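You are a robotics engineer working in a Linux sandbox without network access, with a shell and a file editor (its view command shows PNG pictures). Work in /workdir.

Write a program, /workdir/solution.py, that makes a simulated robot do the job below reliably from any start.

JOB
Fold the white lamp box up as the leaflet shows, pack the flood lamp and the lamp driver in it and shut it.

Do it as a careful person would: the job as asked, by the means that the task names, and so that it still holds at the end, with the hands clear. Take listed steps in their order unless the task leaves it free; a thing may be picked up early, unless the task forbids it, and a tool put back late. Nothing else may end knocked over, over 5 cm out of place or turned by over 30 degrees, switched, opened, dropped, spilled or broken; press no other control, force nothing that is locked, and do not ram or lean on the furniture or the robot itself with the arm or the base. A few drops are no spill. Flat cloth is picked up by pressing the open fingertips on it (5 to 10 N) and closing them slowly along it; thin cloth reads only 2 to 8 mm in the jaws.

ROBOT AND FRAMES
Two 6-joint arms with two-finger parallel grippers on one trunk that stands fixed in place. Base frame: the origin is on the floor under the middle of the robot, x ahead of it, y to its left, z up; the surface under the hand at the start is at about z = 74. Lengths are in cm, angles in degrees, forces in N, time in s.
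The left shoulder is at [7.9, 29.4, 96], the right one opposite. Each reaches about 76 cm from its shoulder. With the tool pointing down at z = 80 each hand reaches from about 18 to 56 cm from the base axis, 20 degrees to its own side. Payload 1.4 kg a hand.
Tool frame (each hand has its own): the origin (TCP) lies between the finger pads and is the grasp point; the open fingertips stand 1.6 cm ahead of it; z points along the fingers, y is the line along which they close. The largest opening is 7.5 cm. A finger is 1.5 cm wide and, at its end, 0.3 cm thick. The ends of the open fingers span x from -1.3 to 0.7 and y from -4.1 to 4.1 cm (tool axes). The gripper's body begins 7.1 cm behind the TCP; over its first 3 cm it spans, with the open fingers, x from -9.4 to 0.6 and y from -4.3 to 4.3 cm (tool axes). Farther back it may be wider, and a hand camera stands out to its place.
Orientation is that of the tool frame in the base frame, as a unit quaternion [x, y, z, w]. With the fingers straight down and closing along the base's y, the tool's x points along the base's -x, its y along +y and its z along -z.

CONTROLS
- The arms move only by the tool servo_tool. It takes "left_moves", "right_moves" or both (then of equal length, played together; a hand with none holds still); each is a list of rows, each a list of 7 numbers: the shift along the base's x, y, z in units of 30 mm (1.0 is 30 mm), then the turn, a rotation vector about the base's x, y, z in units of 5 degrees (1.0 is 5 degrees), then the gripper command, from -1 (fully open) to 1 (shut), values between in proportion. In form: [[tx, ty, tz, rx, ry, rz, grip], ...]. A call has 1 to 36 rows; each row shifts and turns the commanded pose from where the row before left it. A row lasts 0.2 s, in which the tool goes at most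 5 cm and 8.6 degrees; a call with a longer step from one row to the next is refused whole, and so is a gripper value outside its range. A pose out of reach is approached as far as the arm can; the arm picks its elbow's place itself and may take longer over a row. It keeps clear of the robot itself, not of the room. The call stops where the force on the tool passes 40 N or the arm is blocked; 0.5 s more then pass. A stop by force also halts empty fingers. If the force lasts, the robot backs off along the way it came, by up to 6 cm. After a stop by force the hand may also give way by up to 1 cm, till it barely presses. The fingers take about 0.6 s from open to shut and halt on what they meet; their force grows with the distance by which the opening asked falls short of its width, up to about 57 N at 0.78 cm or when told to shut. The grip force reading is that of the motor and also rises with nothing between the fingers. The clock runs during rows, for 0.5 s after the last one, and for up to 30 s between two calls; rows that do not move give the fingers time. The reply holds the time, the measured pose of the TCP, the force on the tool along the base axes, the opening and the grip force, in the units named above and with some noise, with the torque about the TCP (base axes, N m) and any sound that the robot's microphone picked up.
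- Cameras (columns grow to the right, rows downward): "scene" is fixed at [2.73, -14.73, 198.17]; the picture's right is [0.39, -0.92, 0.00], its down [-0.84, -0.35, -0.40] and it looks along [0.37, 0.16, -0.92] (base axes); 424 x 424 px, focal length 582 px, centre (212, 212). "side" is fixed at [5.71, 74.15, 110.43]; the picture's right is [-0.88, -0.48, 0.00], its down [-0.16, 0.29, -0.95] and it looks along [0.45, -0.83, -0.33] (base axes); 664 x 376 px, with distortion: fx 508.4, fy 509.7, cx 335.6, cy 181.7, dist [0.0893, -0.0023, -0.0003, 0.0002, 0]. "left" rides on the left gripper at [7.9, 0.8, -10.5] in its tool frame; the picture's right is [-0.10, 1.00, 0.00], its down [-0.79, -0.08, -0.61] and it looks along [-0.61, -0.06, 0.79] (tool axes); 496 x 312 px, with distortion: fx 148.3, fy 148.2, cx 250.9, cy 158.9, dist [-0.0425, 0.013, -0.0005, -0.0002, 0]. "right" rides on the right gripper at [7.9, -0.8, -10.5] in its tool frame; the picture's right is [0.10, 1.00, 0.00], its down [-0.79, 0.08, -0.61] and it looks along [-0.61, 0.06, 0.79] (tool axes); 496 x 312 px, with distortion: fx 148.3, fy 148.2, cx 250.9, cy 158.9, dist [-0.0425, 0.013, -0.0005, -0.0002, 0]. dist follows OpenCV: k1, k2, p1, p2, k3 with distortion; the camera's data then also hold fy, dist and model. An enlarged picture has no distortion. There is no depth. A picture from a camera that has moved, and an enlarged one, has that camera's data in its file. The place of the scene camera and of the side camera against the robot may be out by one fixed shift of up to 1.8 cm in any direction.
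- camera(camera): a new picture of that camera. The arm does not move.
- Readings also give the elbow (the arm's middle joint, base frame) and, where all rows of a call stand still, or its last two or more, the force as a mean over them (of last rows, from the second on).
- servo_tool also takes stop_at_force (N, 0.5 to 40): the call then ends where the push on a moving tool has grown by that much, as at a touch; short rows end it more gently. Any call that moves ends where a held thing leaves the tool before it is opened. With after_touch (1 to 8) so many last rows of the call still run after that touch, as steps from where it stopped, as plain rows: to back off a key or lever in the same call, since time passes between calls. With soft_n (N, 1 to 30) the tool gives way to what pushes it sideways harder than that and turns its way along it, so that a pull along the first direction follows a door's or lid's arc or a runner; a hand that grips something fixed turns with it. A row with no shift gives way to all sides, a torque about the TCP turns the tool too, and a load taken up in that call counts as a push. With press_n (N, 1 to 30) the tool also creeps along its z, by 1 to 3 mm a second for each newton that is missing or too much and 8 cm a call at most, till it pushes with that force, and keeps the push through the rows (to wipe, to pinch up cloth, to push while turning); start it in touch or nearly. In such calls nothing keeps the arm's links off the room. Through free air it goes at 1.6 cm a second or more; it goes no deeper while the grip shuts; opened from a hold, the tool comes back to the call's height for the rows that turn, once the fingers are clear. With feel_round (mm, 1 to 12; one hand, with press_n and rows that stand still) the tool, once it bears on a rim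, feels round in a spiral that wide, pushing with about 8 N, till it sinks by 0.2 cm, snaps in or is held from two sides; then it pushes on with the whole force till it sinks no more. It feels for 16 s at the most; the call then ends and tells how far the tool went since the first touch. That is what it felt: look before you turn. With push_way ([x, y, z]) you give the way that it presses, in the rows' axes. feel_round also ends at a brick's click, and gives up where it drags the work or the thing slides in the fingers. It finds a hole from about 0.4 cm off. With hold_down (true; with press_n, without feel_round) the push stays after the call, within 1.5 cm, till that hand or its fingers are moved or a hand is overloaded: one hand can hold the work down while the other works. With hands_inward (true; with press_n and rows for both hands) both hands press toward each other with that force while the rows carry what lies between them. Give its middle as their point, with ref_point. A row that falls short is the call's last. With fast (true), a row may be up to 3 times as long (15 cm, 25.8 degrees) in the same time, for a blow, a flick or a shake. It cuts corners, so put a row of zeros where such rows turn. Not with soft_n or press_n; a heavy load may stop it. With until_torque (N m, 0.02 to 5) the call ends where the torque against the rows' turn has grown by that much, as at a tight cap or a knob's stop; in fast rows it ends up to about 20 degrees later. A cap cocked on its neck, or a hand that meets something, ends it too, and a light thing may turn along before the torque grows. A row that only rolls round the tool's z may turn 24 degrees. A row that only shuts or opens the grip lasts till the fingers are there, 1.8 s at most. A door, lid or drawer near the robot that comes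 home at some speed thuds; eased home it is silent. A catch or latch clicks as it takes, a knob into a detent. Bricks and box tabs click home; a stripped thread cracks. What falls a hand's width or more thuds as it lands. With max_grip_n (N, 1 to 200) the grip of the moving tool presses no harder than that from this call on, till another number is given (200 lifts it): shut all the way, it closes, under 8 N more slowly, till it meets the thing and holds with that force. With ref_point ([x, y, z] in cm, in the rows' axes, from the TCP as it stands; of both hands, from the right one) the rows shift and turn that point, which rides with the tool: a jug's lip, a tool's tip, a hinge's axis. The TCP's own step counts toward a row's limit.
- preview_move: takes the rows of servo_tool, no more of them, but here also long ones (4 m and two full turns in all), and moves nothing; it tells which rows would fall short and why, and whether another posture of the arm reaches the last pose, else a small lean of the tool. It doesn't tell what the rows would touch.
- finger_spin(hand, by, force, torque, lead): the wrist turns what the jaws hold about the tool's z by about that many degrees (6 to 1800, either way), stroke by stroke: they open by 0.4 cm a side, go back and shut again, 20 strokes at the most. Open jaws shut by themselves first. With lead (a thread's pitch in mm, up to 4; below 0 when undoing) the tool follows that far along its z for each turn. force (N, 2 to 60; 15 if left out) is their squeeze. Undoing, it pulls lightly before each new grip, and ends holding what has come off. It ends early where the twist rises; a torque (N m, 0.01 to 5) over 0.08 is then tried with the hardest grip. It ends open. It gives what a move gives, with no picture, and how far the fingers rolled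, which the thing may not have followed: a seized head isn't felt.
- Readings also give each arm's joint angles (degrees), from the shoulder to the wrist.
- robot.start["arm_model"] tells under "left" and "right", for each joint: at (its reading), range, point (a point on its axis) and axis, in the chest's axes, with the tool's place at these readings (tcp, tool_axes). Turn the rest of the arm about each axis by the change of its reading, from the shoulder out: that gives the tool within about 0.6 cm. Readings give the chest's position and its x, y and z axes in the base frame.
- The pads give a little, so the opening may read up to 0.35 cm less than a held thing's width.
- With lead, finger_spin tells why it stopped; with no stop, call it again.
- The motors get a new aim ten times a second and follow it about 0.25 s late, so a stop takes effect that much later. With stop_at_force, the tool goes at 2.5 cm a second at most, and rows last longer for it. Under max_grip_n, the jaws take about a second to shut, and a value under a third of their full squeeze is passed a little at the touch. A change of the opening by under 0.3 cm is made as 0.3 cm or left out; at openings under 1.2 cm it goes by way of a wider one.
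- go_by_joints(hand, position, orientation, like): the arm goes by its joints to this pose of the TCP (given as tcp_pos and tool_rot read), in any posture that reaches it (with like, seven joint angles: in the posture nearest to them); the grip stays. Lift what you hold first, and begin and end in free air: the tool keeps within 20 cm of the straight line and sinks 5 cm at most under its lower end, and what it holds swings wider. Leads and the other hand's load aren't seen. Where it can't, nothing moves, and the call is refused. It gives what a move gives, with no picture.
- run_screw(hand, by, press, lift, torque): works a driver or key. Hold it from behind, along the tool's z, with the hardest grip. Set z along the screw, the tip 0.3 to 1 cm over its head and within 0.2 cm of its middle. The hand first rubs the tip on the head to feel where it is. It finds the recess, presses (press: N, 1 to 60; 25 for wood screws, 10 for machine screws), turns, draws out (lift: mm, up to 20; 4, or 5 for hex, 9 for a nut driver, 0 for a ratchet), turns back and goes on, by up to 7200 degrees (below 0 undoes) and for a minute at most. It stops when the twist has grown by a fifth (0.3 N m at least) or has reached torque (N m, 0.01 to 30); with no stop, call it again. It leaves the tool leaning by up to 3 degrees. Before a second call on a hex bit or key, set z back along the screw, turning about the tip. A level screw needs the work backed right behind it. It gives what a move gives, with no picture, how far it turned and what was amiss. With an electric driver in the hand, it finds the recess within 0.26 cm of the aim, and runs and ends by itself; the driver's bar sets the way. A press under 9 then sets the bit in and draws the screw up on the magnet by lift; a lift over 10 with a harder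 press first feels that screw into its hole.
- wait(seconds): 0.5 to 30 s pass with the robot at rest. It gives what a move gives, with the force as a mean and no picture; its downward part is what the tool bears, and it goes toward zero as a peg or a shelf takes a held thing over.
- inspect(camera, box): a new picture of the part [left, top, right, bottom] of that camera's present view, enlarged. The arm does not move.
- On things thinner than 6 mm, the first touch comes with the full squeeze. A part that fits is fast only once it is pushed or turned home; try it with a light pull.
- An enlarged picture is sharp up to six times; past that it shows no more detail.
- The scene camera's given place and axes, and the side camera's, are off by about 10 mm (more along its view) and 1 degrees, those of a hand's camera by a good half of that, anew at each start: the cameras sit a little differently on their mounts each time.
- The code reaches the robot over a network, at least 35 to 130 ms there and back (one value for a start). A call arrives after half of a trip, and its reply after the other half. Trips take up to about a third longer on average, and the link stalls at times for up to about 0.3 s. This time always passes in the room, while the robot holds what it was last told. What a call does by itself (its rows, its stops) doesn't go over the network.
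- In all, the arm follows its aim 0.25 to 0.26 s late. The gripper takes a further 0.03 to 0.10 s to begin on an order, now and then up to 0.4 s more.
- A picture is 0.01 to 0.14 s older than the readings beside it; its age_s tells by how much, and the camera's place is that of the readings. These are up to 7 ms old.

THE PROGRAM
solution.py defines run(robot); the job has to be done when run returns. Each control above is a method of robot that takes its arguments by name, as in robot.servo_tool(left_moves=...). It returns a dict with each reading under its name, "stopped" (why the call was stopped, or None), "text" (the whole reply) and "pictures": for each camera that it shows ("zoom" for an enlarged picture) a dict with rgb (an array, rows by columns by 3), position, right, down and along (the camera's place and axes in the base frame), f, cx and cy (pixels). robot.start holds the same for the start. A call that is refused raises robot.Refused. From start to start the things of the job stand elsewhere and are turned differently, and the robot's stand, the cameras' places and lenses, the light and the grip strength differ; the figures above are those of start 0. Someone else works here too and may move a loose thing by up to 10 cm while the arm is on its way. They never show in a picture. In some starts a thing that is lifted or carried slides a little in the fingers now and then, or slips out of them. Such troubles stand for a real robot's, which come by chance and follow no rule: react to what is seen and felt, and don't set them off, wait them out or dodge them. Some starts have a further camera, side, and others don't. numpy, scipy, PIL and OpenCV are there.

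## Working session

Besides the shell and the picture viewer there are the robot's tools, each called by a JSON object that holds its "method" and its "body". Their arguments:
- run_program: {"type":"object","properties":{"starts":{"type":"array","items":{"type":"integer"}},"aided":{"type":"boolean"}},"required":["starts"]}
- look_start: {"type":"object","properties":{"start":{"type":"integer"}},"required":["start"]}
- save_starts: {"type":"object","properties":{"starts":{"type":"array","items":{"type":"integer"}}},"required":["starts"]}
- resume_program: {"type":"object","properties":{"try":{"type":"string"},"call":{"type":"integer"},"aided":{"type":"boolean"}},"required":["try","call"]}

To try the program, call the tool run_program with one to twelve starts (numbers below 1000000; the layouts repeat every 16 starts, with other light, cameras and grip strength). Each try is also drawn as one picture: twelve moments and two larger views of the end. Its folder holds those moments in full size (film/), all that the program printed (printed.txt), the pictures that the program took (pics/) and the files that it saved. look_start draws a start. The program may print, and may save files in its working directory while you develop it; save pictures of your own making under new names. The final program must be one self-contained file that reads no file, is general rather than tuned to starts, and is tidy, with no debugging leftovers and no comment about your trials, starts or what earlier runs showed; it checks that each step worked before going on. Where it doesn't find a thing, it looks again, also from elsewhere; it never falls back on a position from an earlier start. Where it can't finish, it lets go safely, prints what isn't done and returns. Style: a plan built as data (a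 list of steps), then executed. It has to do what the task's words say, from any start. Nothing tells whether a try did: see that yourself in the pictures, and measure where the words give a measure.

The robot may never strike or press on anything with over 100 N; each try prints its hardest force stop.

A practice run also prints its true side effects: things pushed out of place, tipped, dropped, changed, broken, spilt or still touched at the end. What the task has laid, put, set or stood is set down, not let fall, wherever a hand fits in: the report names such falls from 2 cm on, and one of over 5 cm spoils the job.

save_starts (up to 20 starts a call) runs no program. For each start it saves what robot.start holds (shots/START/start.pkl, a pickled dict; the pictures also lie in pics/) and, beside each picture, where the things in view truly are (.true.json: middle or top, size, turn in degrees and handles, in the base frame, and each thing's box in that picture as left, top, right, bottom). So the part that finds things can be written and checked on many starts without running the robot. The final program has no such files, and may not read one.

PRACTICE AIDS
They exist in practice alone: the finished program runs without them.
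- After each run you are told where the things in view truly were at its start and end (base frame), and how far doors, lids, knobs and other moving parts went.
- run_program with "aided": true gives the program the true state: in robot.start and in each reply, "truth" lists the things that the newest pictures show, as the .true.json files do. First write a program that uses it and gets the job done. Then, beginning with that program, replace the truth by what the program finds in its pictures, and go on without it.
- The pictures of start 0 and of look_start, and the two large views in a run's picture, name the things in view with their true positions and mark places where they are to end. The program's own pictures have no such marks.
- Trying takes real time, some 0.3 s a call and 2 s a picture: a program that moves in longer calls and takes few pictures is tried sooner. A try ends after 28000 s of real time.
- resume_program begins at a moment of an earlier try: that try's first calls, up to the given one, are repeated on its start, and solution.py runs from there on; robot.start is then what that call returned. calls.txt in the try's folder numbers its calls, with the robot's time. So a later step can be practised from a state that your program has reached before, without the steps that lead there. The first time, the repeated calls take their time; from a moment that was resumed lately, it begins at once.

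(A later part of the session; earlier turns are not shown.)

```bash
cd /workdir && cat src/g_fold.py dev/e27.py dev/tools.py
```

```text
def between(first, last, spacing=15):
    return np.linspace(first, last, int(abs(last - first) / spacing) + 2)


def outside(angle, radius):
    """Where a fingertip touches the outside of a panel folded by this angle: across from its crease, and above."""
    return radius * cos(angle) + FINGER_HALF * sin(angle), radius * sin(angle) - FINGER_HALF * cos(angle)


def press_down(job, side, frame, x, y, ahead, out, other):
    """One hand comes down on the card and keeps it pressed on the table, while the other goes to its own start."""
    job.go({side: [(x, y, 9, 0, ahead, out), (x, y, 1, 0, ahead, out)], -side: [other]}, frame)
    job.go({side: [(x, y, CARD, 0, ahead, out, 0, (0, 0, -force)) for force in (0, 15)]}, frame, step=0.45)


def flick(job, side, frame, x, edge, radius, ahead=0):
    """A fingertip pushes against a flat panel's cut edge and carries it up by friction."""
    def pose(y, z, push=0, press=0):
        return x, y, z, 0, ahead * np.clip((z - 2) / 2.5, 0, 1), -5, 0, (0, -push, -press)
    y = edge + FINGER_HALF
    job.go({side: [pose(y + 1, 2), pose(y + 1, 1)]}, frame)
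    job.go({side: [pose(y + 1, 0), pose(y + 1, 0, 0, 5), pose(y, 0, 10, 5)]}, frame, step=0.45)
    z = frame.from_base(job.arms[side].pose().tip)[2]
    way = [pose(y, z, 10, press) for press in (3.5, 2, 0.5, -1)]
    way += [pose(y + radius * (cos(angle) - 1), z + radius * sin(angle), push) for angle, push in ((10, 10), (20, 10), (30, 10), (45, 9), (62, 5))]
    job.go({side: way + [pose(y - 0.85 * radius, 0.8 * radius, 1)]}, frame, step=2)
    job.go({side: [pose(y - 0.5 * radius, 0.95 * radius), (x, y + 2, 5, 0, ahead / 2, 30)]}, frame)


def hoist(job, side, frame, x, ahead, crease, edge, angle):
    """Pinches the raised end of a row of panels, swings the row up about its first crease, drawn taut, and lets it back."""
    def pose(at, pull, gap=0.0, beyond=0.0):
        radius = edge - crease - 1.8 + beyond
        return (x, crease + radius * cos(at), radius * sin(at), 0, ahead * min(at / 50, 1), np.interp(at, (10, 100), (45, 0)), gap,
                (0, pull * cos(at), pull * sin(at)))
    job.go({side: [(x, edge + 0.6, 5.1, 0, 0, 45, 4), (x, edge - 2.2, 2.3, 0, 0, 45, 4)]}, frame, step=2)
    job.go({side: [(x, edge - 2.2, 2.3, 0, 0, 45, gap) for gap in (3, 2, 1, 0, 0, 0)]}, frame)
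    job.go({side: [pose(at, 5) for at in between(20, angle, 10)] + [pose(angle, 5)] + [pose(at, 3) for at in between(angle, 55, 20)]}, frame, step=2.5)
    job.go({side: [pose(55, 0, 3)] * 3 + [pose(55, 0, 3, 4)]}, frame)


def crosswise(job):
    """The side on which the lid lies, and a frame with the left hand's +y or the right hand's -y toward its end of the blank."""
    side = LEFT if wrap(job.box.yaw) > 0 else RIGHT
    return side, job.box.moved(0, 0, -90 * side)


def wall_arc(x, first, last, force, leans):
    """A fingertip on the outside of the front or back wall takes it from one angle to another."""
    way = []
    for angle in between(first, last):
        across, z = outside(angle, 4.2)
        slant = np.interp(angle, (0, 90, 120), (150, 60, 30))
        way.append((x, HALF_WIDTH + across, z, 0, 0, np.interp(angle, (40, 90, 130), leans), 0, (0, -force * sin(slant), -force * cos(slant))))
    return way


def lift_back(job):
    side, frame = crosswise(job)
    press_down(job, -side, frame, 0, -1.5, 0, 32, (0, 29, 9))
    for _ in range(5):
        if job.angles['tuck'] + job.angles['lid'] + job.angles['back'] > 15:
            break
        flick(job, side, frame, 0, 26.85, 5.6)
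        job.see()
    hoist(job, side, frame, 0, -20, HALF_WIDTH, 26.85, 106)
    job.go({-side: [(0, -1.5, 1, 0, 0, 32), (0, 8, 9, 0, 0, 25)]}, frame)
    job.see()


def fold_front_and_back(job):
    lid_side, frame = crosswise(job)
    side = -lid_side
    job.go({lid_side: [(0, 12, 23, 0, -20, 30), (0, 3, 19, 0, -15, 20)], side: [(2.5, 15, 9)]}, frame)
    press_down(job, lid_side, frame, 0.5, 1.5, 0, 20, (2.5, 15, 9))
    for _ in range(5):
        if job.angles['front'] > 20:
            break
        flick(job, side, frame, 2.5, 11.27, HEIGHT)
        job.see()
    leans = (50, 35, 45)
    job.go({side: [(0, 13, 3, 0, 0, 45)] + wall_arc(0, 12, 90, 1, leans) + wall_arc(0, 100, 145, 4, leans)}, frame, step=2)
    across, z = outside(152, 4.2)
    job.go({side: [(0, HALF_WIDTH + across, z, 0, 0, out, 0, (0, 0, -force)) for out, force in ((45, 8), (58, 14))]}, frame, step=0.6)
    job.go({lid_side: [(0.5, 1.5, 1, 0, 0, 20), (0, 3, 12, 0, -10, 20), (0, 8, 22, 0, -20, 35), (0, 22, 23, 0, -15, 45), (0, 27, 14, 0, 0, 45), (0, 23, 5, 0, 0, 55), (0, 13, 3, 0, 0, 55)]}, frame)
    leans = (55, 42, 30)
    job.go({lid_side: wall_arc(0, 40, 90, 1, leans) + wall_arc(0, 100, 138, 4, leans)}, frame, step=1.5)
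    job.go({side: [(0, HALF_WIDTH + across, z, 0, 0, 58)] + wall_arc(0, 140, 70, 0, (65, 65, 62)) + [(0, 14, 4, 0, 0, 60), (0, 22, 10, 0, 0, 30)]}, frame, step=2)
    job.go({lid_side: wall_arc(0, 145, 160, 6, leans)}, frame, step=0.6)
    job.robot.wait(seconds=8)
    job.go({lid_side: wall_arc(0, 150, 70, 0, leans) + [(0, 15, 5, 0, 0, 45), (0, 22, 12, 0, 0, 10)]}, frame, step=1.5)
    job.see()


def turn_box(job):
    """The hand on the lid's side takes the front wall and turns the box till the lid is away from the robot."""
    side, frame = crosswise(job)
    start, goal = job.box, job.work_place()

    def pose(box, z, gap):
        return box.pose(side, -HALF_WIDTH - 0.2, 2.8, z, -90, 0, 22, gap)
    job.go({side: [(-4, 20, 25, 0, -25, 15), (-5, -2, 25, 0, -25, 0, 6), pose(start, 13, 6), pose(start, 8, 6)], -side: [job.stand_by(-side)]}, frame)
    job.go({side: [pose(start, 4, gap) for gap in (6, 4, 2, 1, 0, 0)]}, step=1.5)
    route = [Frame(*(start.origin + (goal.origin - start.origin) * share ** 2)[:2], wrap(start.yaw) * (1 - share)) for share in np.linspace(0, 1, 10)]
    job.go({side: [pose(box, 4, 0) for box in route] + [pose(goal, 4, gap) for gap in (0, 2, 4, 4)] + [pose(goal, 9, 4)]}, step=2, swing=5)
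    job.go({side: [(-6, 16, 13, -30, -10, 15)]}, goal)
    job.box = goal
    job.see()


EAR_POSTURES = {'back': ((25, 12, 45), (20, -12, 55), (25, -44, 40), (22, -48, 33)),
                'front': ((66, -20, 33), (65, -12, 32), (64, -5, 31), (62, 5, 30))}
EAR_OVERFOLD = {'back': 158, 'front': 148}
WALL_SIGN = {'back': 1, 'front': -1}
HOLD_BY_FRONT, HOLD_CLEAR = (-2.2, 3.4, 0, -22, 17), (0, 3.9, -85, -6, 27)
ROW = ('outer', 'top', 'inner')


def way_in(hold):
    """From above the box down to just over its floor, along the fingers."""
    x, y, yaw, ahead, out = hold
    return [(x + back * sin(ahead), y + across * sin(out) - 0.3, z, yaw, ahead, out) for z, back, across in ((13, 5, 4), (5, 2, 0), (1, 0, 0))]


def hold_floor(job, side, hold):
    """A fingertip pins the floor."""
    job.go({side: way_in(hold), -side: [(-3, 22, 13, 0, -25, 15)]})
    job.go({side: [(*hold[:2], CARD, *hold[2:], 0, (0, 0, -force)) for force in (0, 15)]}, step=0.45)
    job.see()


def leave_floor(job, side, hold):
    job.go({side: way_in(hold)[::-1]})


def fold_ear(job, side, wall):
    """A fingertip takes an ear far round its upright crease, and lets it spring back."""
    name, sign = f'{NAME[side]} {wall} ear', WALL_SIGN[wall]

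    def pose(angle, force=0.0, radius=3.2, off=0.0):
        angles = {**job.angles, f'left {wall} ear': angle, wall: np.interp(angle, (90, 150), (job.angles[wall], min(job.angles[wall], 72)))}
        tip = on_panel(angles, f'left {wall} ear', (sign * (HALF_WIDTH + 2.5), EAR_HINGE + radius, -0.35 - off))
        posture = [np.interp(angle, (0, 45, 90, 150), values) for values in zip(*EAR_POSTURES[wall])]
        return (*tip, *posture, 0, (-sign * force * cos(angle), -force * sin(angle), 0))
    start = min(job.angles[name], 90)
    entry = pose(start, 0, 7, 1.5)
    job.go({side: [(entry[0], max(entry[1], 16), 9, *entry[3:]), entry, pose(start, 0, 3.2, 1.2)]})
    last = EAR_OVERFOLD[wall]
    job.go({side: [pose(angle, np.interp(angle, (0, 150), (1, 2.5))) for angle in between(start, last)] + [pose(last, 2.5)] * 14}, step=1.2)
    job.go({side: [pose(angle) for angle in between(last - 8, 70, 20)] + [(pose(70)[0], 15, 6, *pose(70)[3:])]}, step=2)
    job.see()


def right_front(job, side):
    """Pushes the front wall upright, from outside, near its end."""
    posture = (66, -25, 40)

    def pose(angle, y, force=0.0):
        across, z = outside(angle, 3.6)
        return -HALF_WIDTH - across - 0.3, y, z, *posture, 0, (force, 0, 0)
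    start = job.angles['front'] - 22
    job.go({side: [(-9, 20, 10, *posture), pose(start, 13), pose(start, 6.8)]})
    job.go({side: [pose(angle, 6.8, 1.5) for angle in between(start, 95)] + [pose(95, 6.8, 1.5)] * 3}, step=1)
    job.go({side: [pose(60, 6.8), pose(60, 13), (-7, 20, 12, 30, -25, 30)]}, step=2.5)
    job.see()


def right_back(job, side):
    """Pushes the back wall upright by the lid's wing."""
    def pose(angle, y):
        return HALF_WIDTH + 11 * cos(angle) + 0.7, y, 11 * sin(angle), 0, -15, 50
    start = job.angles['back'] + min(job.angles['lid'], 0) - 12
    job.go({side: [(3, 21, 13, 0, -15, 45), pose(start, 17), pose(start, 9.6)]})
    job.go({side: [pose(angle, 9.6) for angle in between(start, 104)] + [pose(104, 9.6)] * 2}, step=1.2)
    job.go({side: [pose(78, 9.6), pose(78, 17), (3, 21, 11, 0, -15, 45)]}, step=2.5)
    job.see()


def jaws(job, side, stages):
    """Poses of a hand that closes across a side wall. A stage: the upper fingertip's y and z, opening, outward lean and push."""
    def pose(y, z, gap, out, push=0, press=0):
        place = job.box.pose(side, -1.7, y + gap / 2 * cos(out), z - gap / 2 * sin(out), gap=gap, push=(0, -push, -press))
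        return place._replace(axes=job.box.axes @ turn(-side * out) @ turn(y=-26) @ DOWN)
    return {side: [pose(*stage) for stage in stages]}


def flick_side(job, side):
    """Lifts the inner wall's end off the table."""
    for _ in range(5):
        if job.angles[f'{NAME[side]} inner'] > 22:
            break
        flick(job, side, job.box, -2.5, 21.3, 6, -20)
        job.see()


def raise_side(job, side):
    """A fingertip gets under the inner wall and carries the row of side panels up about its first crease."""
    arc = [(HALF_LENGTH + radius * cos(angle), radius * sin(angle), gap, out)
           for angle, radius, gap, out in ((15, 10, 0, 58), (30, 9.8, 0, 58), (45, 9.6, 2, 60), (60, 9.4, 4, 62), (75, 9.2, 5.6, 64), (90, 9, 6.2, 65))]
    job.go(jaws(job, side, ((23.5, 4, 0, 50), (22.5, 1.3, 0, 56), (18.8, 1.3, 0, 56))), step=2)
    job.go(jaws(job, side, arc + [(6.5, 8.6, 6.4, 65), (6.6, 7.2, 5.6, 68)]), step=1.2)


def crease_top(job, side):
    """One fingertip holds the outer wall upright, while the other finger's pad presses its narrow top down flat."""
    job.go(jaws(job, side, ((6.9, 6.3, 5, 70, 0.5, 3), (7, 6.1, 5, 70, 1, 25))), step=0.5)
    job.robot.wait(seconds=4)
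    job.see()
    job.go(jaws(job, side, ((7, 6.1, 5, 70, 1, 2), (6.2, 7.4, 5.6, 60))), step=1)


def roll_side(job, side):
    """The lower fingertip backs the outer wall, while the upper one rolls the inner wall down over the ears."""
    job.go(jaws(job, side, ((4.9, 7.4, 5.7, 47), (4.9, 6.5, 5, 42), (5, 5.3, 4.3, 34), (5.3, 4.2, 3.6, 22), (5.8, 3.3, 2.9, 12),
                            (6.4, 2.8, 2.3, 4), (7.2, 2.8, 1.5, 0))), step=0.6, swing=4)
    job.go(jaws(job, side, [(8, 3, 0.7, 0)] * 3))


def lock_side(job, side):
    """Pinches the rolled wall and pushes it down till its tab clicks into the floor's slot."""
    job.go(jaws(job, side, [(8.35, 3, 0, 0)] * 4), max_grip_n=15)
    for force in (16, 21, 26):
        job.go(jaws(job, side, [(8.35, 3, 0, 0, 0, force)] * 2), step=0.4)
        if 'click' in job.arms.reading['text']:
            break
    job.robot.wait(seconds=3)
    job.go(jaws(job, side, [(8.35, 2.6, 0, 0, 0, 13)]), step=1)
    job.see()


def leave_wall(job, side):
    job.go(jaws(job, side, [(6.85, 2.6, 3, 0, 0, 3), (6.85, 2.6, 3, 0), (6.85, 2.8, 3, 0)]), max_grip_n=200)
    job.go({side: [(-4.5, 8.35, 9, 0, -26, 0, 3), (-3, 19, 13, 0, -25, 15)]}, step=2)
    job.see()
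Job.see = true_see
def run(robot):
    robot, g = prepare(robot); g.see(); L, R = 1, -1
    lift_back(g); fold_front_and_back(g); checkpoint(g, 'walls'); turn_box(g); checkpoint(g, 'turned')
    hold_floor(g, R, HOLD_BY_FRONT); fold_ear(g, L, 'back'); fold_ear(g, L, 'front'); leave_floor(g, R, HOLD_BY_FRONT); g.go({R: [(-3, 21, 16, 0, -25, 25)]})
    hold_floor(g, L, HOLD_BY_FRONT); fold_ear(g, R, 'back'); fold_ear(g, R, 'front'); leave_floor(g, L, HOLD_BY_FRONT); checkpoint(g, 'ears')
    hold_floor(g, L, HOLD_CLEAR); right_front(g, R); flick_side(g, R); right_back(g, R); checkpoint(g, 'righted')
    raise_side(g, R); crease_top(g, R); roll_side(g, R); tab(robot); lock_side(g, R); tab(robot)
    leave_floor(g, L, HOLD_CLEAR); g.go({L: [(-3, 21, 16, 0, -25, 25), (-2.5, 24, 7)]}); checkpoint(g, 'right')
    flick_side(g, L); raise_side(g, L); crease_top(g, L); leave_wall(g, R); roll_side(g, L); tab(robot, 'left'); lock_side(g, L); tab(robot, 'left'); leave_wall(g, L)
    robot.wait(seconds=5); tab(robot); tab(robot, 'left'); checkpoint(g, 'sides')
import os, pickle, re, time
np.set_printoptions(precision=1, suppress=True, linewidth=220)
START = int(re.findall(r'start(\d+)', os.getcwd())[-1]) if 'start' in os.getcwd() else 0
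def short(n): return ''.join(w[0] for w in n.split()) if ' ' in n else n
TRUE = {'front wall': 'front', 'back wall': 'back', 'lid': 'lid', 'tuck flap': 'tuck'}
for _n in NAME.values(): TRUE.update({f'{_n} {a}': f'{_n} {b}' for a, b in (('front ear',) * 2, ('back ear',) * 2, ('lid wing', 'wing'), ('outer wall', 'outer'), ('wall top', 'top'), ('inner wall', 'inner'))})
class Spy:
    """passes calls on, keeps the truth and a log"""
    def __init__(s, robot):
        s.r, s.start, s.Refused, s.T, s.log, s.n = robot, robot.start, robot.Refused, {}, open('log.txt', 'w'), 0; s.note(robot.start); s.clock = 0
    def note(s, r):
        t = r.get('truth') or []
        for x in (t['things'] if isinstance(t, dict) else t): s.T[x['name']] = x
        s.clock = r.get('clock', getattr(s, 'clock', 0))
    def __getattr__(s, name):
        def call(**k):
            r = getattr(s.r, name)(**k); s.note(r); s.n += 1
            odd = [l for l in r['text'].split('\n') if l and not l.startswith(('left_', 'right_', 'chest', 'clock', 'stops so far', 'truth')) and 'joints allow' not in l]
            if name in ('servo_tool', 'wait') and (odd or r['stopped']): s.say('  TEXT', (' | '.join(odd) or r['stopped'])[:230])
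            return r
        return call
    def say(s, *a): print(f'{s.n}:{s.clock:.0f}s', *a, file=s.log, flush=True)
    def box(s):
        b = s.T.get('white lamp box'); return b and Frame(*b['centre'][:2], wrap(b['yaw'] + 90))
    def angles(s): return {v: s.T['white lamp box ' + k]['now'] for k, v in TRUE.items() if 'white lamp box ' + k in s.T}
    def state(s):
        b = s.box(); return '' if not b else f"box {b.x:.1f} {b.y:.1f} {b.yaw:.0f} t{s.T['white lamp box']['tilt']} " + ' '.join(f'{short(k)}={v:.0f}' for k, v in s.angles().items() if abs(v) > .9)
def tab(robot, name='right'):
    a = robot.angles(); o, t, i = (a[f'{name} {k}'] for k in ('outer', 'top', 'inner')); d = lambda a: vec(cos(a), sin(a))
    p = vec(8.584, .1) + 6.183 * d(o) + .492 * d(o + t) + 6.237 * d(o + t + i); robot.say(f'   tab {p[0]:.2f} {p[1]:.2f}', o, t, i)
def fr(f): return 'None' if f is None else f'({f.x:.1f},{f.y:.1f},{f.yaw:.1f})'
def watch(job):
    """log every move"""
    move = job.arms.move
    def logged(ways, **k):
        ok = move(ways, **k); F = job.box or BASE
        job.robot.say(' ', *[f"{NAME[s][0]}{F.from_base(job.arms[s].pose().tip)}e{job.arms[s].pose().tip - job.arms[s].aim.tip}F{job.arms[s].force.round().astype(int)}" for s in ways], job.robot.state()); return ok
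    job.arms.move = logged
def keep(view, tag, job):
    d = {k: v for k, v in vars(view).items() if k in ('place', 'axes', 'focal', 'centre', 'lens', 'side', 'joints')}
    pickle.dump(dict(view=d, rgb=view.rgb.astype(np.uint8), clear=view.clear.astype(np.uint8), truth=dict(job.robot.T), box=job.box and (job.box.x, job.box.y, job.box.yaw), angles=dict(getattr(job, 'angles', {}))), open(f'v_{job.robot.n:03d}_{tag}.pkl', 'wb'))
def prepare(robot):
    robot = Spy(robot); job = Job(robot); watch(job); job.survey(); say = robot.say
    say('blank', fr(job.box), 'true', fr(robot.box()), 'edge', job.table.edge, len(job.eyes.sightings), {short(n): (fr(i.frame), robot.T.get(n, {}).get('centre')) for n, i in job.items.items()})
    goal = job.blank_goal(); say('goal', fr(goal)); job.park(goal); say('parked', [robot.T.get(n, {}).get('centre') for n in SIZE])
    job.place_blank(goal); say('blank', fr(job.box), 'true', fr(robot.box()), len(job.eyes.sightings)); checkpoint(job, 'placed'); return robot, job

class _P(pickle.Pickler):
    def persistent_id(s, o):
        if isinstance(o, Spy): return 'robot'
        if isinstance(o, type) and globals().get(o.__name__) is o and o.__module__ == __name__: return o.__name__
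        if isinstance(o, View) or type(o).__name__ == 'function' and o.__name__ == 'logged': return 'none'
def checkpoint(job, tag=''):
    with open(f'cp_{job.robot.n}.pkl', 'wb') as f:
        reading, job.arms.reading = job.arms.reading, None; _P(f).dump((job, job.robot.n, job.robot.T)); job.arms.reading = reading
    job.robot.say('CP', tag, job.robot.state())
def restore(robot, path):
    robot = Spy(robot)
    class U(pickle.Unpickler):
        def persistent_load(s, k): return robot if k == 'robot' else None if k == 'none' else globals()[k]
    job, robot.n, T = U(open('/workdir/runs/' + path + '.pkl', 'rb')).load(); robot.T = {**T, **robot.T}; vars(job.arms).pop('move', None); watch(job); return robot, job
PICS = False
def true_see(job, *a, **k):
    """stands in for the tracker"""
    r = job.robot
    job.box, job.angles = r.box() or job.box, {**getattr(job, 'angles', {}), **r.angles()}
    if PICS:
        for side in NAME: keep(job.eyes.look(side), NAME[side], job)
    r.say('SEE', r.state())
Job.true_see = true_see
```

```bash
cd /workdir && cat src/c_model.py src/d_view.py src/d_witems.py src/e_eyes.py src/f_job.py; head -5 src/g_fold.py
```

```text
CARD = 0.2
HALF_WIDTH, HALF_LENGTH, HEIGHT = 5.1, 8.58, 6.19
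EAR_HINGE, WING_HINGE, LID_DEPTH = 8.35, 7.75, 9.93


def mirrored(points, sx=1, sy=1):
    return [(sx * x, sy * y) for x, y in points]


def symmetric(half):
    return half + mirrored(half[::-1], sy=-1)


def cut_pattern():
    """The flat blank: for each panel its parent, a point on its crease, its outward way and its outline."""
    ear = [(5.3, 8.35), (5.3, 12.5), (5.7, 12.93), (9.6, 12.93), (11.05, 10.45), (11.15, 8.35)]
    wing = [(11.5, 7.75), (11.8, 9.2), (12.6, 10.5), (14.1, 12.1), (15.8, 12.98), (19.05, 12.98), (20.9, 7.75)]
    corner = [(24.55 + 2.3 * sin(a), 5.03 + 2.3 * cos(a)) for a in (0, 30, 60, 90)]
    notch = [(-11.27, 1.05), (-10.53, 0.74), (-10.22, 0.0)]
    panels = {
        'floor': (None, None, None, symmetric([(-5.1, 8.58), (5.1, 8.58)])),
        'back': ('floor', (5.1, 0), (1, 0), symmetric([(5.1, 8.35), (11.3, 8.35)])),
        'front': ('floor', (-5.1, 0), (-1, 0), symmetric([(-5.1, 8.35), (-11.27, 8.35)] + notch)),
        'lid': ('back', (11.3, 0), (1, 0), symmetric([(11.3, 7.75), (21.23, 7.75)])),
        'tuck': ('lid', (21.23, 0), (1, 0), symmetric([(21.23, 7.33)] + corner))}
    for side, name in NAME.items():
        for part, parent, crease, outline in (
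                ('front ear', 'front', 8.35, mirrored(ear, sx=-1)),
                ('back ear', 'back', 8.35, ear),
                ('wing', 'lid', 7.75, wing),
                ('outer', 'floor', 8.58, [(5.2, 8.58), (5.2, 14.77), (-5.2, 14.77), (-5.2, 8.58)]),
                ('top', name + ' outer', 14.77, [(4.9, 14.77), (4.9, 15.26), (-4.9, 15.26), (-4.9, 14.77)]),
                ('inner', name + ' top', 15.26, [(4.9, 15.26), (4.65, 21.15), (-4.65, 21.15), (-4.9, 15.26)])):
            panels[f'{name} {part}'] = (parent, (0, side * crease), (0, side), mirrored(outline, sy=side))
    return panels


PANELS = cut_pattern()


def folded(angles):
    """For each panel, the turn and the shift that take it from the flat blank to its place in the box frame."""
    places = {'floor': (np.eye(3), np.zeros(3))}
    for name, (parent, point, way, _) in list(PANELS.items())[1:]:
        point, fold = vec(*point, CARD / 2), turn(way[1] * angles[name], -way[0] * angles[name])
        axes, shift = places[parent]
        places[name] = axes @ fold, axes @ (point - fold @ point) + shift
    return places


def on_panel(angles, name, point):
    """Where a point given in the flat blank has got to."""
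    axes, shift = folded(angles)[name]
    return np.asarray(point, float) @ axes.T + shift


def rim(name, spacing):
    """Points along a panel's outline in the flat blank, with the outward direction at each."""
    outline = np.array(PANELS[name][3], float)
    sense = np.sign(cv2.contourArea(outline.astype(np.float32), True))
    points, ways = [], []
    for a, b in zip(outline, np.roll(outline, -1, axis=0)):
        length = np.linalg.norm(b - a)
        count = int(round(length / spacing))
        points += [(*(a + (b - a) * (k + 0.5) / count), CARD / 2) for k in range(count)]
        ways += [(sense * (b[1] - a[1]) / max(length, 1e-6), sense * (a[0] - b[0]) / max(length, 1e-6), 0)] * count
    return np.reshape(points, (-1, 3)), np.reshape(ways, (-1, 3))


def on_blank(points, margin=0.0):
    """Which of these points of the box frame lie on the flat blank, or within margin of it."""
    outlines = [np.float32(panel[3]) for panel in PANELS.values()]
    return np.array([max(cv2.pointPolygonTest(o, (float(p[0]), float(p[1])), True) for o in outlines) >= -margin for p in points])


def blank_outline():
    points, ways = map(np.vstack, zip(*(rim(name, 0.35) for name in PANELS)))
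    free = ~on_blank(points + 0.6 * ways, 0.4)
    return points[free], ways[free]


OUTLINE, OUTWARD = blank_outline()
MIDDLE = np.array([5.0, 0.0, 0.0])


class View:
    """A picture with its camera. axes holds the picture's right, down and viewing direction as columns."""

    def __init__(self, picture):
        self.rgb = np.asarray(picture['rgb'], np.float32)
        self.place = vec(*picture['position'])
        self.axes = Rotation.from_matrix(np.array([picture[k] for k in ('right', 'down', 'along')], float).T).as_matrix()
        self.focal = vec(picture['f'], picture.get('fy') or picture['f'])
        self.centre = vec(picture['cx'], picture['cy'])
        self.lens = vec(*picture['dist']) if picture.get('dist') is not None else np.zeros(5)
        red, green, _ = cv2.split(cv2.GaussianBlur(self.rgb, (0, 0), 0.8))
        self.green = (green - red) / (green + red + 6)
        self.light = self.rgb[..., 0].copy()
        self.clear = np.ones(self.light.shape, np.float32)

    def nudged(self, change):
        """The camera's place and axes after a small shift and turn."""
        return self.place + change[:3], turn(*change[3:6]) @ self.axes

    def project(self, points, camera=None):
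        """Pixel positions; far outside the picture for what lies behind or beside the camera."""
        place, axes = camera or (self.place, self.axes)
        local = (points - place) @ axes
        depth = np.maximum(local[..., 2], 0.4 * np.linalg.norm(local[..., :2], axis=-1) + 1e-6)
        x, y = local[..., 0] / depth, local[..., 1] / depth
        k1, k2, p1, p2, k3 = self.lens
        r2 = x * x + y * y
        scale = 1 + r2 * (k1 + r2 * (k2 + r2 * k3))
        bent = np.stack([x * scale + 2 * p1 * x * y + p2 * (r2 + 2 * x * x), y * scale + p1 * (r2 + 2 * y * y) + 2 * p2 * x * y], -1)
        return bent * self.focal + self.centre

    def on_level(self, pixel, z):
        """The point at height z that shows at this pixel."""
        flat = (np.asarray(pixel) - self.centre) / self.focal
        flat = cv2.undistortPoints(flat.reshape(1, 1, 2), np.eye(3), self.lens).ravel()
        ray = self.axes @ np.r_[flat, 1]
        return self.place + ray * (z - self.place[2]) / min(ray[2], -1e-3)

    @staticmethod
    def read(image, pixels):
        """Values at pixel positions, 0 outside the picture."""
        grid = (pixels.reshape(len(pixels), -1, 2) - 0.5).astype(np.float32)
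        return cv2.remap(image, grid[..., 0], grid[..., 1], cv2.INTER_LINEAR).reshape(pixels.shape[:-1] + image.shape[2:])

    def card(self):
        """1 where the picture shows something white, -1 where it shows the green table, else 0."""
        table = self.green > 0.14
        white = (self.green < 0.07) & (self.light > 0.6 * np.percentile(self.light, 97))
        return (white.astype(np.float32) - table) * self.clear


def table_grid(cell, xs=(0.0, 90.0), ys=(-66.0, 66.0), z=TABLE):
    x, y = np.meshgrid(np.arange(*xs, cell), np.arange(*ys, cell), indexing='ij')
    return np.stack([x, y, np.full_like(x, z)], -1)


def search_blank(view):
    """The best place for the flat blank in one picture, over all places and headings, and its score."""
    cell, half = 0.5, 52
    grid = table_grid(cell, (-10, 76), (-62, 62))
    seen = view.read(view.card(), view.project(grid))
    best = (0.0, None)
    for yaw in range(-180, 180, 3):
        shape = np.zeros((2 * half + 1, 2 * half + 1), np.uint8)
        for panel in PANELS.values():
            corners = (np.c_[panel[3], np.zeros(len(panel[3]))] - MIDDLE) @ turn(z=yaw).T / cell + half
            cv2.fillPoly(shape, [np.int32(corners[:, 1::-1].round())], 1)
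        inside = shape - cv2.erode(shape, np.ones((15, 15)))
        outside = cv2.dilate(shape, np.ones((11, 11))) - shape
        scores = [cv2.matchTemplate(seen, np.float32(band / band.sum()), cv2.TM_CCORR) for band in (inside, outside)]
        score = np.minimum(scores[0], -scores[1])
        i, j = np.unravel_index(np.argmax(score), score.shape)
        if score[i, j] > best[0]:
            best = (float(score[i, j]), Frame(*(grid[i + half, j + half] - turn(z=yaw) @ MIDDLE)[:2], yaw))
    return best


def image_normals(view, points, outward, along, camera):
    """Pixel positions of edge points, and the unit direction across the edge, pointing outward."""
    pixels = view.project(points, camera)
    tangent = view.project(points + 0.05 * along, camera) - pixels
    normal = np.c_[tangent[:, 1], -tangent[:, 0]] / (np.linalg.norm(tangent, axis=1)[:, None] + 1e-9)
    return pixels, normal * np.sign(np.sum((view.project(points + 0.05 * outward, camera) - pixels) * normal, axis=1))[:, None]


def fit_outline(view, blank):
    """Moves the camera till the flat blank's outline lies on the edges between card and table.

    Returns the camera's place and axes in the blank's frame, or None if too little of the outline fits.
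    """
    points, outward = blank.to_base(OUTLINE), OUTWARD @ blank.axes.T
    change, index = np.zeros(6), np.arange(len(points))
    for reach in (18, 12, 8, 5, 3, 3):
        pixels, normal = image_normals(view, points, outward, np.cross([0, 0, 1], outward), view.nudged(change))
        steps = np.arange(-reach - 4, reach + 4.1, 0.5)
        line = pixels[:, None] + normal[:, None] * steps[:, None]
        light, green, clear = (view.read(image, line) for image in (view.light, view.green, view.clear))
        drop = (light[:, 5:-11] - light[:, 11:-5]) / (light[:, :-16] + 20)
        drop *= (green[:, 16:] > 0.12) & (green[:, :-16] < 0.08) & (clear[:, 16:] * clear[:, :-16] > 0.99)
        best = np.argmax(drop * (1 - 0.5 * np.abs(steps[8:-8]) / reach), axis=1)
        found = drop[index, best] > 0.25
        if found.sum() < 60:
            return None
        near = np.arange(-5, 6)
        slope = np.maximum(light[index[:, None], best[:, None] + 7 + near] - light[index[:, None], best[:, None] + 9 + near], 0) ** 2
        target = pixels + normal * (steps[8:-8][best] + 0.5 * slope @ near / (slope.sum(axis=1) + 1e-9))[:, None]

        def misfit(c):
            across = np.sum((view.project(points[found], view.nudged(c)) - target[found]) * normal[found], axis=1)
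            return np.r_[across, c * vec(0.3, 0.3, 0.3, 0.1, 0.1, 0.1)]
        result = least_squares(misfit, change, loss='cauchy', f_scale=max(0.4, reach / 8))
        change = result.x
    if np.sum(np.abs(result.fun[:-6]) < 0.7) < max(110, 0.8 * found.sum()):
        return None
    place, axes = view.nudged(change)
    return blank.from_base(place), blank.axes.T @ axes


LAMP, DRIVER = 'flood lamp', 'lamp driver'
SIZE = {LAMP: vec(5.6, 5.0, 2.4), DRIVER: vec(7.0, 3.2, 1.8)}
ROUNDING = {LAMP: 0.55, DRIVER: 0.25}
COMPASS = np.array([(cos(a), sin(a)) for a in range(0, 360, 15)])


class Item(NamedTuple):
    """The lamp or the driver as seen: its place, its size along that frame's axes, and how badly that fits."""
    frame: Frame
    size: np.ndarray
    misfit: float


def fit_item(view, name, size, reach, middle, scale):
    """Fits a rounded block to a silhouette, given by how far it reaches in each direction of the picture."""
    core = corners((-0.5, 0.5), (-0.5, 0.5), (0, 1)) * (size - 2 * ROUNDING[name]) + [0, 0, ROUNDING[name]]

    def misfit(values):
        return ((view.project(Frame(*values).to_base(core)) @ COMPASS.T).max(axis=0) - reach) / scale + ROUNDING[name]
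    result = min((least_squares(misfit, [*middle[:2], yaw], x_scale=[1, 1, 15], max_nfev=12) for yaw in (0, 60, 120)),
                 key=lambda fit: fit.cost)
    return Item(Frame(*result.x), size, float(np.sqrt(np.mean(result.fun ** 2))))


def find_items(view):
    """The lamp and the driver, by name, as far as this picture shows them."""
    white = np.percentile(view.light, 99)
    solid = (view.green < 0.11) & (view.light < 0.7 * white) | (view.clear == 0)
    grain = np.ones((1 + 2 * int(view.focal[0] / 300),) * 2, np.uint8)
    found = {}
    for contour in cv2.findContours(cv2.morphologyEx(np.uint8(solid), cv2.MORPH_OPEN, grain), cv2.RETR_LIST, cv2.CHAIN_APPROX_NONE)[0]:
        pixels = contour[:, 0] + 0.5
        reach = (pixels @ COMPASS.T).max(axis=0) + 0.3
        middle = view.on_level((pixels.min(axis=0) + pixels.max(axis=0)) / 2, TABLE + 1)
        scale = view.focal[0] / ((middle - view.place) @ view.axes[:, 2])
        if not (4 < (reach[:12] + reach[12:]).max() / scale < 16 and 8 < middle[0] < 70 and -64 < middle[1] < 54) \
                or cv2.contourArea(contour, True) > 0 or view.read(view.clear, pixels).min() < 0.7 \
                or pixels.min() < 1 or np.any(pixels.max(axis=0) > np.array(view.light.shape[::-1]) - 1):
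            continue
        name, item = min(((name, fit_item(view, name, SIZE[name], reach, middle, scale)) for name in SIZE), key=lambda fit: fit[1].misfit)
        if item.misfit < (found[name].misfit if name in found else 0.2 + 0.5 / scale):
            found[name] = item
    return found
FINGER = ((1.6, -0.5, 0.27), (-1.0, -3.1, 0.7), (-2.6, -5.2, 1.3), (-4.3, -9.0, 2.0), (-7.0, -9.8, 2.5))


def hand_parts(gap, whole):
    """Convex pieces of a hand in its tool frame: those its own camera sees, or the whole of it."""
    parts = [np.vstack([corners((x, 0.6), (k * gap / 2, k * (gap / 2 + thick)), (z,)) for z, x, thick in pair])
             for k in (1, -1) for pair in zip(FINGER, FINGER[1:])]
    parts.append(corners((-9.8, 0.8), (-4.8, 4.8), (-5.6, -9.5)))
    if whole:
        parts += [corners((-7.6, -1.1), (-3.3, 3.3), (-9, -21)), corners((-2, 8), (-1.4, 1.4), (-11.4, -13)),
                  corners((7, 10.8), (-2.2, 2.2), (-10, -13.7))]
    return parts


class HandCamera:
    """A hand's camera: its mount as told, and what has been learned about the mount's error."""

    def __init__(self, arm, picture):
        view = View(picture)
        self.arm, self.error = arm, np.zeros(6)
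        self.place, self.axes = (view.place - arm.place) @ arm.axes, arm.axes.T @ view.axes

    def mount(self, error):
        return self.place + error[:3], turn(*error[3:]) @ self.axes

    def joints(self, view):
        """The arm's joint readings when this picture was taken."""
        axes = view.axes @ self.axes.T
        return inverse(self.arm.side, view.place - axes @ self.place, axes)[0]

    def pose(self, joints, joint_errors, mount_error):
        place, axes = forward(self.arm.side, joints + joint_errors)[:2]
        mount_place, mount_axes = self.mount(mount_error)
        return place + axes @ mount_place, axes @ mount_axes


class Eyes:
    """Takes pictures, learns the errors of joints and camera mounts from them, and finds things."""

    def __init__(self, robot, arms):
        self.robot, self.arms = robot, arms
        self.cameras = {side: HandCamera(arms[side], robot.start['pictures'][NAME[side]]) for side in NAME}
        self.sightings, self.blanks = [], []

    def look(self, side, part=None):
        """A new picture of a hand's camera, placed where the camera truly is, with the hands masked."""
        camera = self.cameras[side]
        if part:
            view = View(self.robot.inspect(camera=NAME[side], box=part)['pictures']['zoom'])
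        else:
            view = View(self.robot.camera(camera=NAME[side])['pictures'][NAME[side]])
        view.side, view.joints = side, camera.joints(view)
        self.place(view)
        for arm in self.arms.values():
            self.mask(view, arm, whole=arm.side != side)
        return view

    def place(self, view):
        camera = self.cameras[view.side]
        view.place, view.axes = camera.pose(view.joints, camera.arm.errors, camera.error)

    @staticmethod
    def mask(view, arm, whole):
        place, axes, joints, _ = forward(arm.side, (arm.joints if whole else view.joints) + arm.errors)
        parts = [part @ axes.T + place for part in hand_parts(arm.gap, whole)]
        if whole:
            cube = corners(*[(-3.6, 3.6)] * 3)
            parts += [cube + a + (b - a) * t for a, b in zip(joints[2:4], joints[3:5]) for t in np.linspace(0, 1, 6)]
        hidden = np.zeros(view.light.shape, np.uint8)
        for part in parts:
            if np.max((part - view.place) @ view.axes[:, 2] / np.linalg.norm(part - view.place, axis=1)) > 0.4:
                cv2.fillConvexPoly(hidden, cv2.convexHull(np.int32(view.project(part))), 1)
        view.clear[cv2.dilate(hidden, np.ones((7, 7))) > 0] = 0

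    def find_blank(self, views, guess=None):
        """The flat blank's place from pictures taken while it lay still. Each of them also calibrates its arm."""
        seen = []
        for view in views:
            fit = guess and fit_outline(view, guess)
            if not fit:
                score, rough = search_blank(view)
                fit = score > 0.25 and fit_outline(view, rough)
            if fit:
                axes = view.axes @ fit[1].T
                yaw = np.degrees(np.arctan2(axes[1, 0], axes[0, 0]))
                guess = Frame(*(view.place - turn(z=yaw) @ fit[0])[:2], yaw)
                seen.append((view.side, view.joints, *fit, len(self.blanks)))
        if not seen:
            return None
        self.sightings += seen
        self.blanks.append(vec(guess.x, guess.y, guess.yaw))
        self.calibrate()
        for view in views:
            self.place(view)
        return Frame(*self.blanks[-1])

    def calibrate(self):
        spread = vec(1.0, 1.5, 1.5, 2.0, 2.0, 3.0, 0.4, 0.4, 0.4, 0.4, 0.4, 0.4)

        def misfit(values):
            errors, blanks = dict(zip(NAME, values[:24].reshape(2, 12))), [Frame(*b) for b in values[24:].reshape(-1, 3)]
            terms = [errors[side] / spread for side in NAME]
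            for side, joints, place, axes, when in self.sightings:
                told_place, told_axes = self.cameras[side].pose(joints, errors[side][:6], errors[side][6:])
                terms += [(blanks[when].to_base(place) - told_place) / 0.18, turn_of(blanks[when].axes @ axes @ told_axes.T) / 0.35]
            return np.concatenate(terms)
        first = np.concatenate([np.r_[self.arms[side].errors, self.cameras[side].error] for side in NAME] + self.blanks)
        result = least_squares(misfit, first, loss='soft_l1', f_scale=2.0, max_nfev=12)
        for side, errors in zip(NAME, result.x[:24].reshape(2, 12)):
            self.arms[side].correct(errors[:6])
            self.cameras[side].error = errors[6:]
        self.blanks = list(result.x[24:].reshape(-1, 3))
        self.fit = result.fun


class Table:
    """What the pictures have shown of the table: where it is bare, and where its near edge runs."""

    def __init__(self, views, blank):
        self.grid = table_grid(1.0)
        bare = np.zeros(self.grid.shape[:2], bool)
        for view in views:
            bare |= view.read(view.card(), view.project(self.grid)) < -0.9
        bare = cv2.medianBlur(np.uint8(bare), 3)
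        self.edge = float(np.percentile(np.argmax(bare[:, 26:106], axis=0), 30))
        self.bare = cv2.morphologyEx(bare | self.covered([blank], 1.0), cv2.MORPH_CLOSE, np.ones((11, 11)))
        self.bare[self.grid[..., 0] < self.edge] = 0
        self.room = cv2.distanceTransform(self.bare, cv2.DIST_L2, 5)
        ahead = self.bare | (self.grid[..., 0] < self.edge + 8) | (np.abs(self.grid[..., 1]) > 40)
        self.room_ahead = cv2.distanceTransform(np.uint8(ahead), cv2.DIST_L2, 5)

    def cells(self, points):
        return (np.asarray(points)[..., 1::-1] - self.grid[0, 0, 1::-1]).astype(np.float32)

    def covered(self, frames, margin):
        """The cells that the flat blank covers, or nearly, in any of these places."""
        outside = np.ones(self.grid.shape[:2], np.uint8)
        for frame in frames:
            for panel in PANELS.values():
                cv2.fillPoly(outside, [np.int32(self.cells(frame.to_base(np.c_[panel[3], np.zeros(len(panel[3]))])).round())], 0)
        return np.uint8(cv2.distanceTransform(outside, cv2.DIST_L2, 5) <= margin)

    def read(self, image, points):
        return View.read(image, self.cells(np.reshape(points, (-1, 3))) + 0.5).min()

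    def clearance(self, frame):
        return self.read(self.room_ahead, frame.to_base(OUTLINE))

    def has_room(self, pose):
        """Whether the fingertips are over bare table, and the hand clear of what stands behind."""
        return self.read(self.room, pose.tip) > 2.5 and self.read(self.room_ahead, pose.tip + pose.axes @ vec(-9.8, 0, -5.9)) > 1

    def backed_off(self, frame, clearance):
        """The frame, drawn toward the robot till the flat blank is that far from whatever stands behind it."""
        for back in np.arange(0, 20, 0.25):
            drawn = Frame(frame.x - back, frame.y, frame.yaw)
            if self.clearance(drawn) >= clearance:
                return drawn
        return frame

    def route(self, start, goal):
        """Places of the blank on its way to the goal."""
        first, last, spin = start.to_base(MIDDLE), goal.to_base(MIDDLE), wrap(goal.yaw - start.yaw)
        count = int(max(abs(spin) / 5, np.linalg.norm(last - first) / 2)) + 1
        route = [start]
        for k in range(1, count + 1):
            yaw = start.yaw + spin * k / count
            frame = Frame(*(first + (last - first) * k / count - turn(z=yaw) @ MIDDLE)[:2], yaw)
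            route.append(self.backed_off(frame, min(2.5, self.clearance(start) + 0.5 * k)))
        return route


BASE = Frame()
EDGE_PAIRS = [(x, 0, yaw, half) for x, half in ((7.6, 12.93), (-7.6, 12.93), (17.4, 12.98), (3, 21.15), (-3, 21.15)) for yaw in (0, 180)] \
    + [(7.79, y, yaw, 19.06) for y in (3.4, -3.4) for yaw in (90, -90)]
EDGE_POSTURES = [(yaw, ahead, -4) for ahead in (0, -15, 15, -30) for yaw in (0, -30, 30)]
FINGER_HALF = 0.3


class Job:
    """The robot's skills and what it knows of the box."""

    def __init__(self, robot):
        self.robot, self.arms = robot, Arms(robot)
        self.eyes = Eyes(robot, self.arms)
        self.box, self.table, self.items = None, None, {}

    def go(self, ways, frame=None, **pace):
        """Moves the hands through poses, given as such or as the arguments of Frame.pose."""
        frame = frame or self.box
        return self.arms.move({side: [pose if isinstance(pose, Pose) else frame.pose(side, *pose) for pose in way]
                               for side, way in ways.items()}, **pace)

    def both(self, way, frame=None, **pace):
        return self.go({side: way for side in NAME}, frame, **pace)

    def survey(self):
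        self.both([(32, 17, 20, 0, -5, 5, WIDEST)], BASE, step=4.5)
        views = [self.eyes.look(side) for side in NAME]
        blank = self.eyes.find_blank(views)
        middle = blank.to_base(MIDDLE)
        spot = Frame(np.clip(middle[0], 30, 40), np.clip(middle[1], -9, 9))
        for pose in ((-1, 13, 13, -50, 0, 22), (0, 13, 13, 20, -12, 35), (2, 16, 14, 0, -32, 5)):
            self.both([(*pose, WIDEST)], spot, step=4.5)
            views += [self.eyes.look(side) for side in NAME]
        self.box = self.eyes.find_blank(views[2:], blank)
        for view in views:
            self.eyes.place(view)
        self.table, self.views = Table(views, self.box), views
        for view in views:
            for name, item in find_items(view).items():
                if name not in self.items or item.misfit < self.items[name].misfit:
                    self.items[name] = item

    def plan_stroke(self, route):
        """Two opposite edges by which the hands can take the flat blank farthest along the route."""
        def reach(side, frames, half, posture):
            poses = (frame.pose(side, 0, half + 1, 0, *posture) for frame in frames)
            return next((k for k, (frame, pose) in enumerate(zip(frames, poses))
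                         if abs(wrap(frame.yaw)) > 68 or not (self.table.has_room(pose) and self.arms[side].allows(pose))), len(frames))
        plans = []
        for x, y, yaw, half in EDGE_PAIRS:
            frames = [frame.moved(x, y, yaw) for frame in route]
            postures = {side: max(EDGE_POSTURES, key=lambda posture: reach(side, frames, half, posture)) for side in NAME}
            plans.append((frames[:min(reach(side, frames, half, postures[side]) for side in NAME)], half + FINGER_HALF, postures))
        return max(plans, key=lambda plan: len(plan[0]))

    def stroke(self, frames, half, postures):
        """Two fingertips slide on the table with the blank between them."""
        def poses(frame, *way):
            return {side: [frame.pose(side, 0, half + away, z, *postures[side], 0, (0, -squeeze, -press))
                           for away, z, squeeze, press in way] for side in NAME}
        self.go(poses(frames[0], (1.2, 7, 0, 0), (1.2, 1, 0, 0)))
        self.go(poses(frames[0], (1.2, 0, 0, 0), (1.2, 0, 0, 5), (0, 0, 5, 5)), step=0.45)
        ways = {}
        for side in NAME:
            way = [poses(frame, (0, 0, 4, 5))[side][0] for frame in frames]
            pulls = np.gradient([pose.tip for pose in way], axis=0)
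            pulls *= 3 / np.maximum(np.linalg.norm(pulls, axis=1, keepdims=True), 0.3)
            ways[side] = [pose._replace(push=pose.push + pull) for pose, pull in zip(way, pulls)] + [way[-1]]
        self.go(ways, step=1.0)
        self.go(poses(frames[-1], (0, 0, -3, 5), (0.5, 0, -2, 0), (1.5, 1, 0, 0), (2, 6, 0, 0)))

    def look_at_blank(self, guess):
        spot = Frame(*guess.to_base(MIDDLE)[:2])
        spot = Frame(np.clip(spot.x, 30, 40), np.clip(spot.y, -9, 9))
        self.both([(1, 13, 12, 0, -8, 15, WIDEST)], spot, step=4.5)
        self.box = self.eyes.find_blank([self.eyes.look(side) for side in NAME], guess)

    def blank_goal(self):
        """Crosswise before the robot, turned the shorter way."""
        side = LEFT if wrap(self.box.yaw) > 0 else RIGHT
        return self.table.backed_off(Frame(max(34, self.table.edge + 12), -4 * side, 88 * side), 2.5)

    def work_place(self):
        """Where the box stands once its front and back are up."""
        return Frame(41, 0, 0)

    def place_blank(self, goal):
        for _ in range(5):
            if abs(wrap(goal.yaw - self.box.yaw)) < 8 and abs(goal.x - self.box.x) < 2.5 and abs(goal.y - self.box.y) < 3.5:
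                return
            route = self.table.route(self.box, goal)
            frames, half, postures = self.plan_stroke(route)
            self.stroke(frames, half, postures)
            self.look_at_blank(route[len(frames) - 1])

    def stand_by(self, side):
        """A pose up and out of the way."""
        return BASE.pose(side, 32, 24, 16, gap=self.arms[side].aim.gap)

    def grasps(self, side, item, lean=-25):
        """The frames from which this hand can take the item across a width that fits, the handiest first."""
        frames = [(item.frame.moved(0, 0, yaw), item.size[1 - yaw // 90 % 2]) for yaw in (0, 90, 180, 270)]
        return sorted([(frame, width) for frame, width in frames if width < 6 and all(
            self.arms[side].allows(frame.pose(side, 0, 0, z, 0, lean)) for z in (0, 9))], key=lambda grasp: abs(wrap(grasp[0].yaw + 25 * side)))

    def look_closely(self, side, name):
        view = self.eyes.look(side)
        middle = view.project(self.items[name].frame.to_base([0, 0, 1]))
        left, top = np.clip(middle - [80, 50], 0, [336, 212]).astype(int).tolist()
        item = find_items(self.eyes.look(side, [left, top, left + 160, top + 100])).get(name) or find_items(view).get(name)
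        if item:
            self.items[name] = item
        return item

    def pick(self, side, name):
        frame, width = self.grasps(side, self.items[name])[0]
        self.go({side: [(0, 0, 9, 0, -25, 0, WIDEST)], -side: [self.stand_by(-side)]}, frame, step=4.5)
        self.look_closely(side, name)
        frame, width = self.grasps(side, self.items[name])[0]
        self.go({side: [(0, 0, 4, 0, -25, 0, WIDEST)]}, frame)
        self.go({side: [(0, 0, 0.8, 0, -25, 0, WIDEST)] + [(0, 0, 0.8, 0, -25, 0, gap) for gap in (width + 1, width, width - 1, width - 1)]}, frame, step=1.0)
        self.go({side: [(0, 0, 2.5, 0, -25, 0, width - 1)]}, frame, step=1.0)
        return width

    def park(self, goal):
        """Sets the lamp and the driver aside where the blank would sweep over them."""
        grid = self.table.grid
        busy = self.table.covered(self.table.route(self.box, goal), 6.5) | (np.hypot(grid[..., 0] - goal.x, grid[..., 1]) < 30)
        for name, item in list(self.items.items()):
            if not self.table.read(np.float32(busy), item.frame.origin):
                continue
            side = LEFT if item.frame.y > 0 else RIGHT
            spots = grid[(busy == 0) & (self.table.room > 6) & (grid[..., 0] > 31) & (grid[..., 0] < 52)]
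            spot = Frame(*min(spots, key=lambda point: np.linalg.norm(point[:2] - [40, 33 * side]))[:2])
            width = self.pick(side, name)
            self.go({side: [(0, 0, 2.5, 0, -25, 0, width - 1)]}, spot)
            self.go({side: [(0, 0, 0.7, 0, -25, 0, gap) for gap in (width - 1, width - 1, width + 1, WIDEST, WIDEST)]}, spot, step=0.5)
            self.go({side: [(0, 0, 9, 0, -25, 0, WIDEST)]}, spot)
            self.items[name] = item._replace(frame=spot)
def between(first, last, spacing=15):
    return np.linspace(first, last, int(abs(last - first) / spacing) + 2)


def outside(angle, radius):
```

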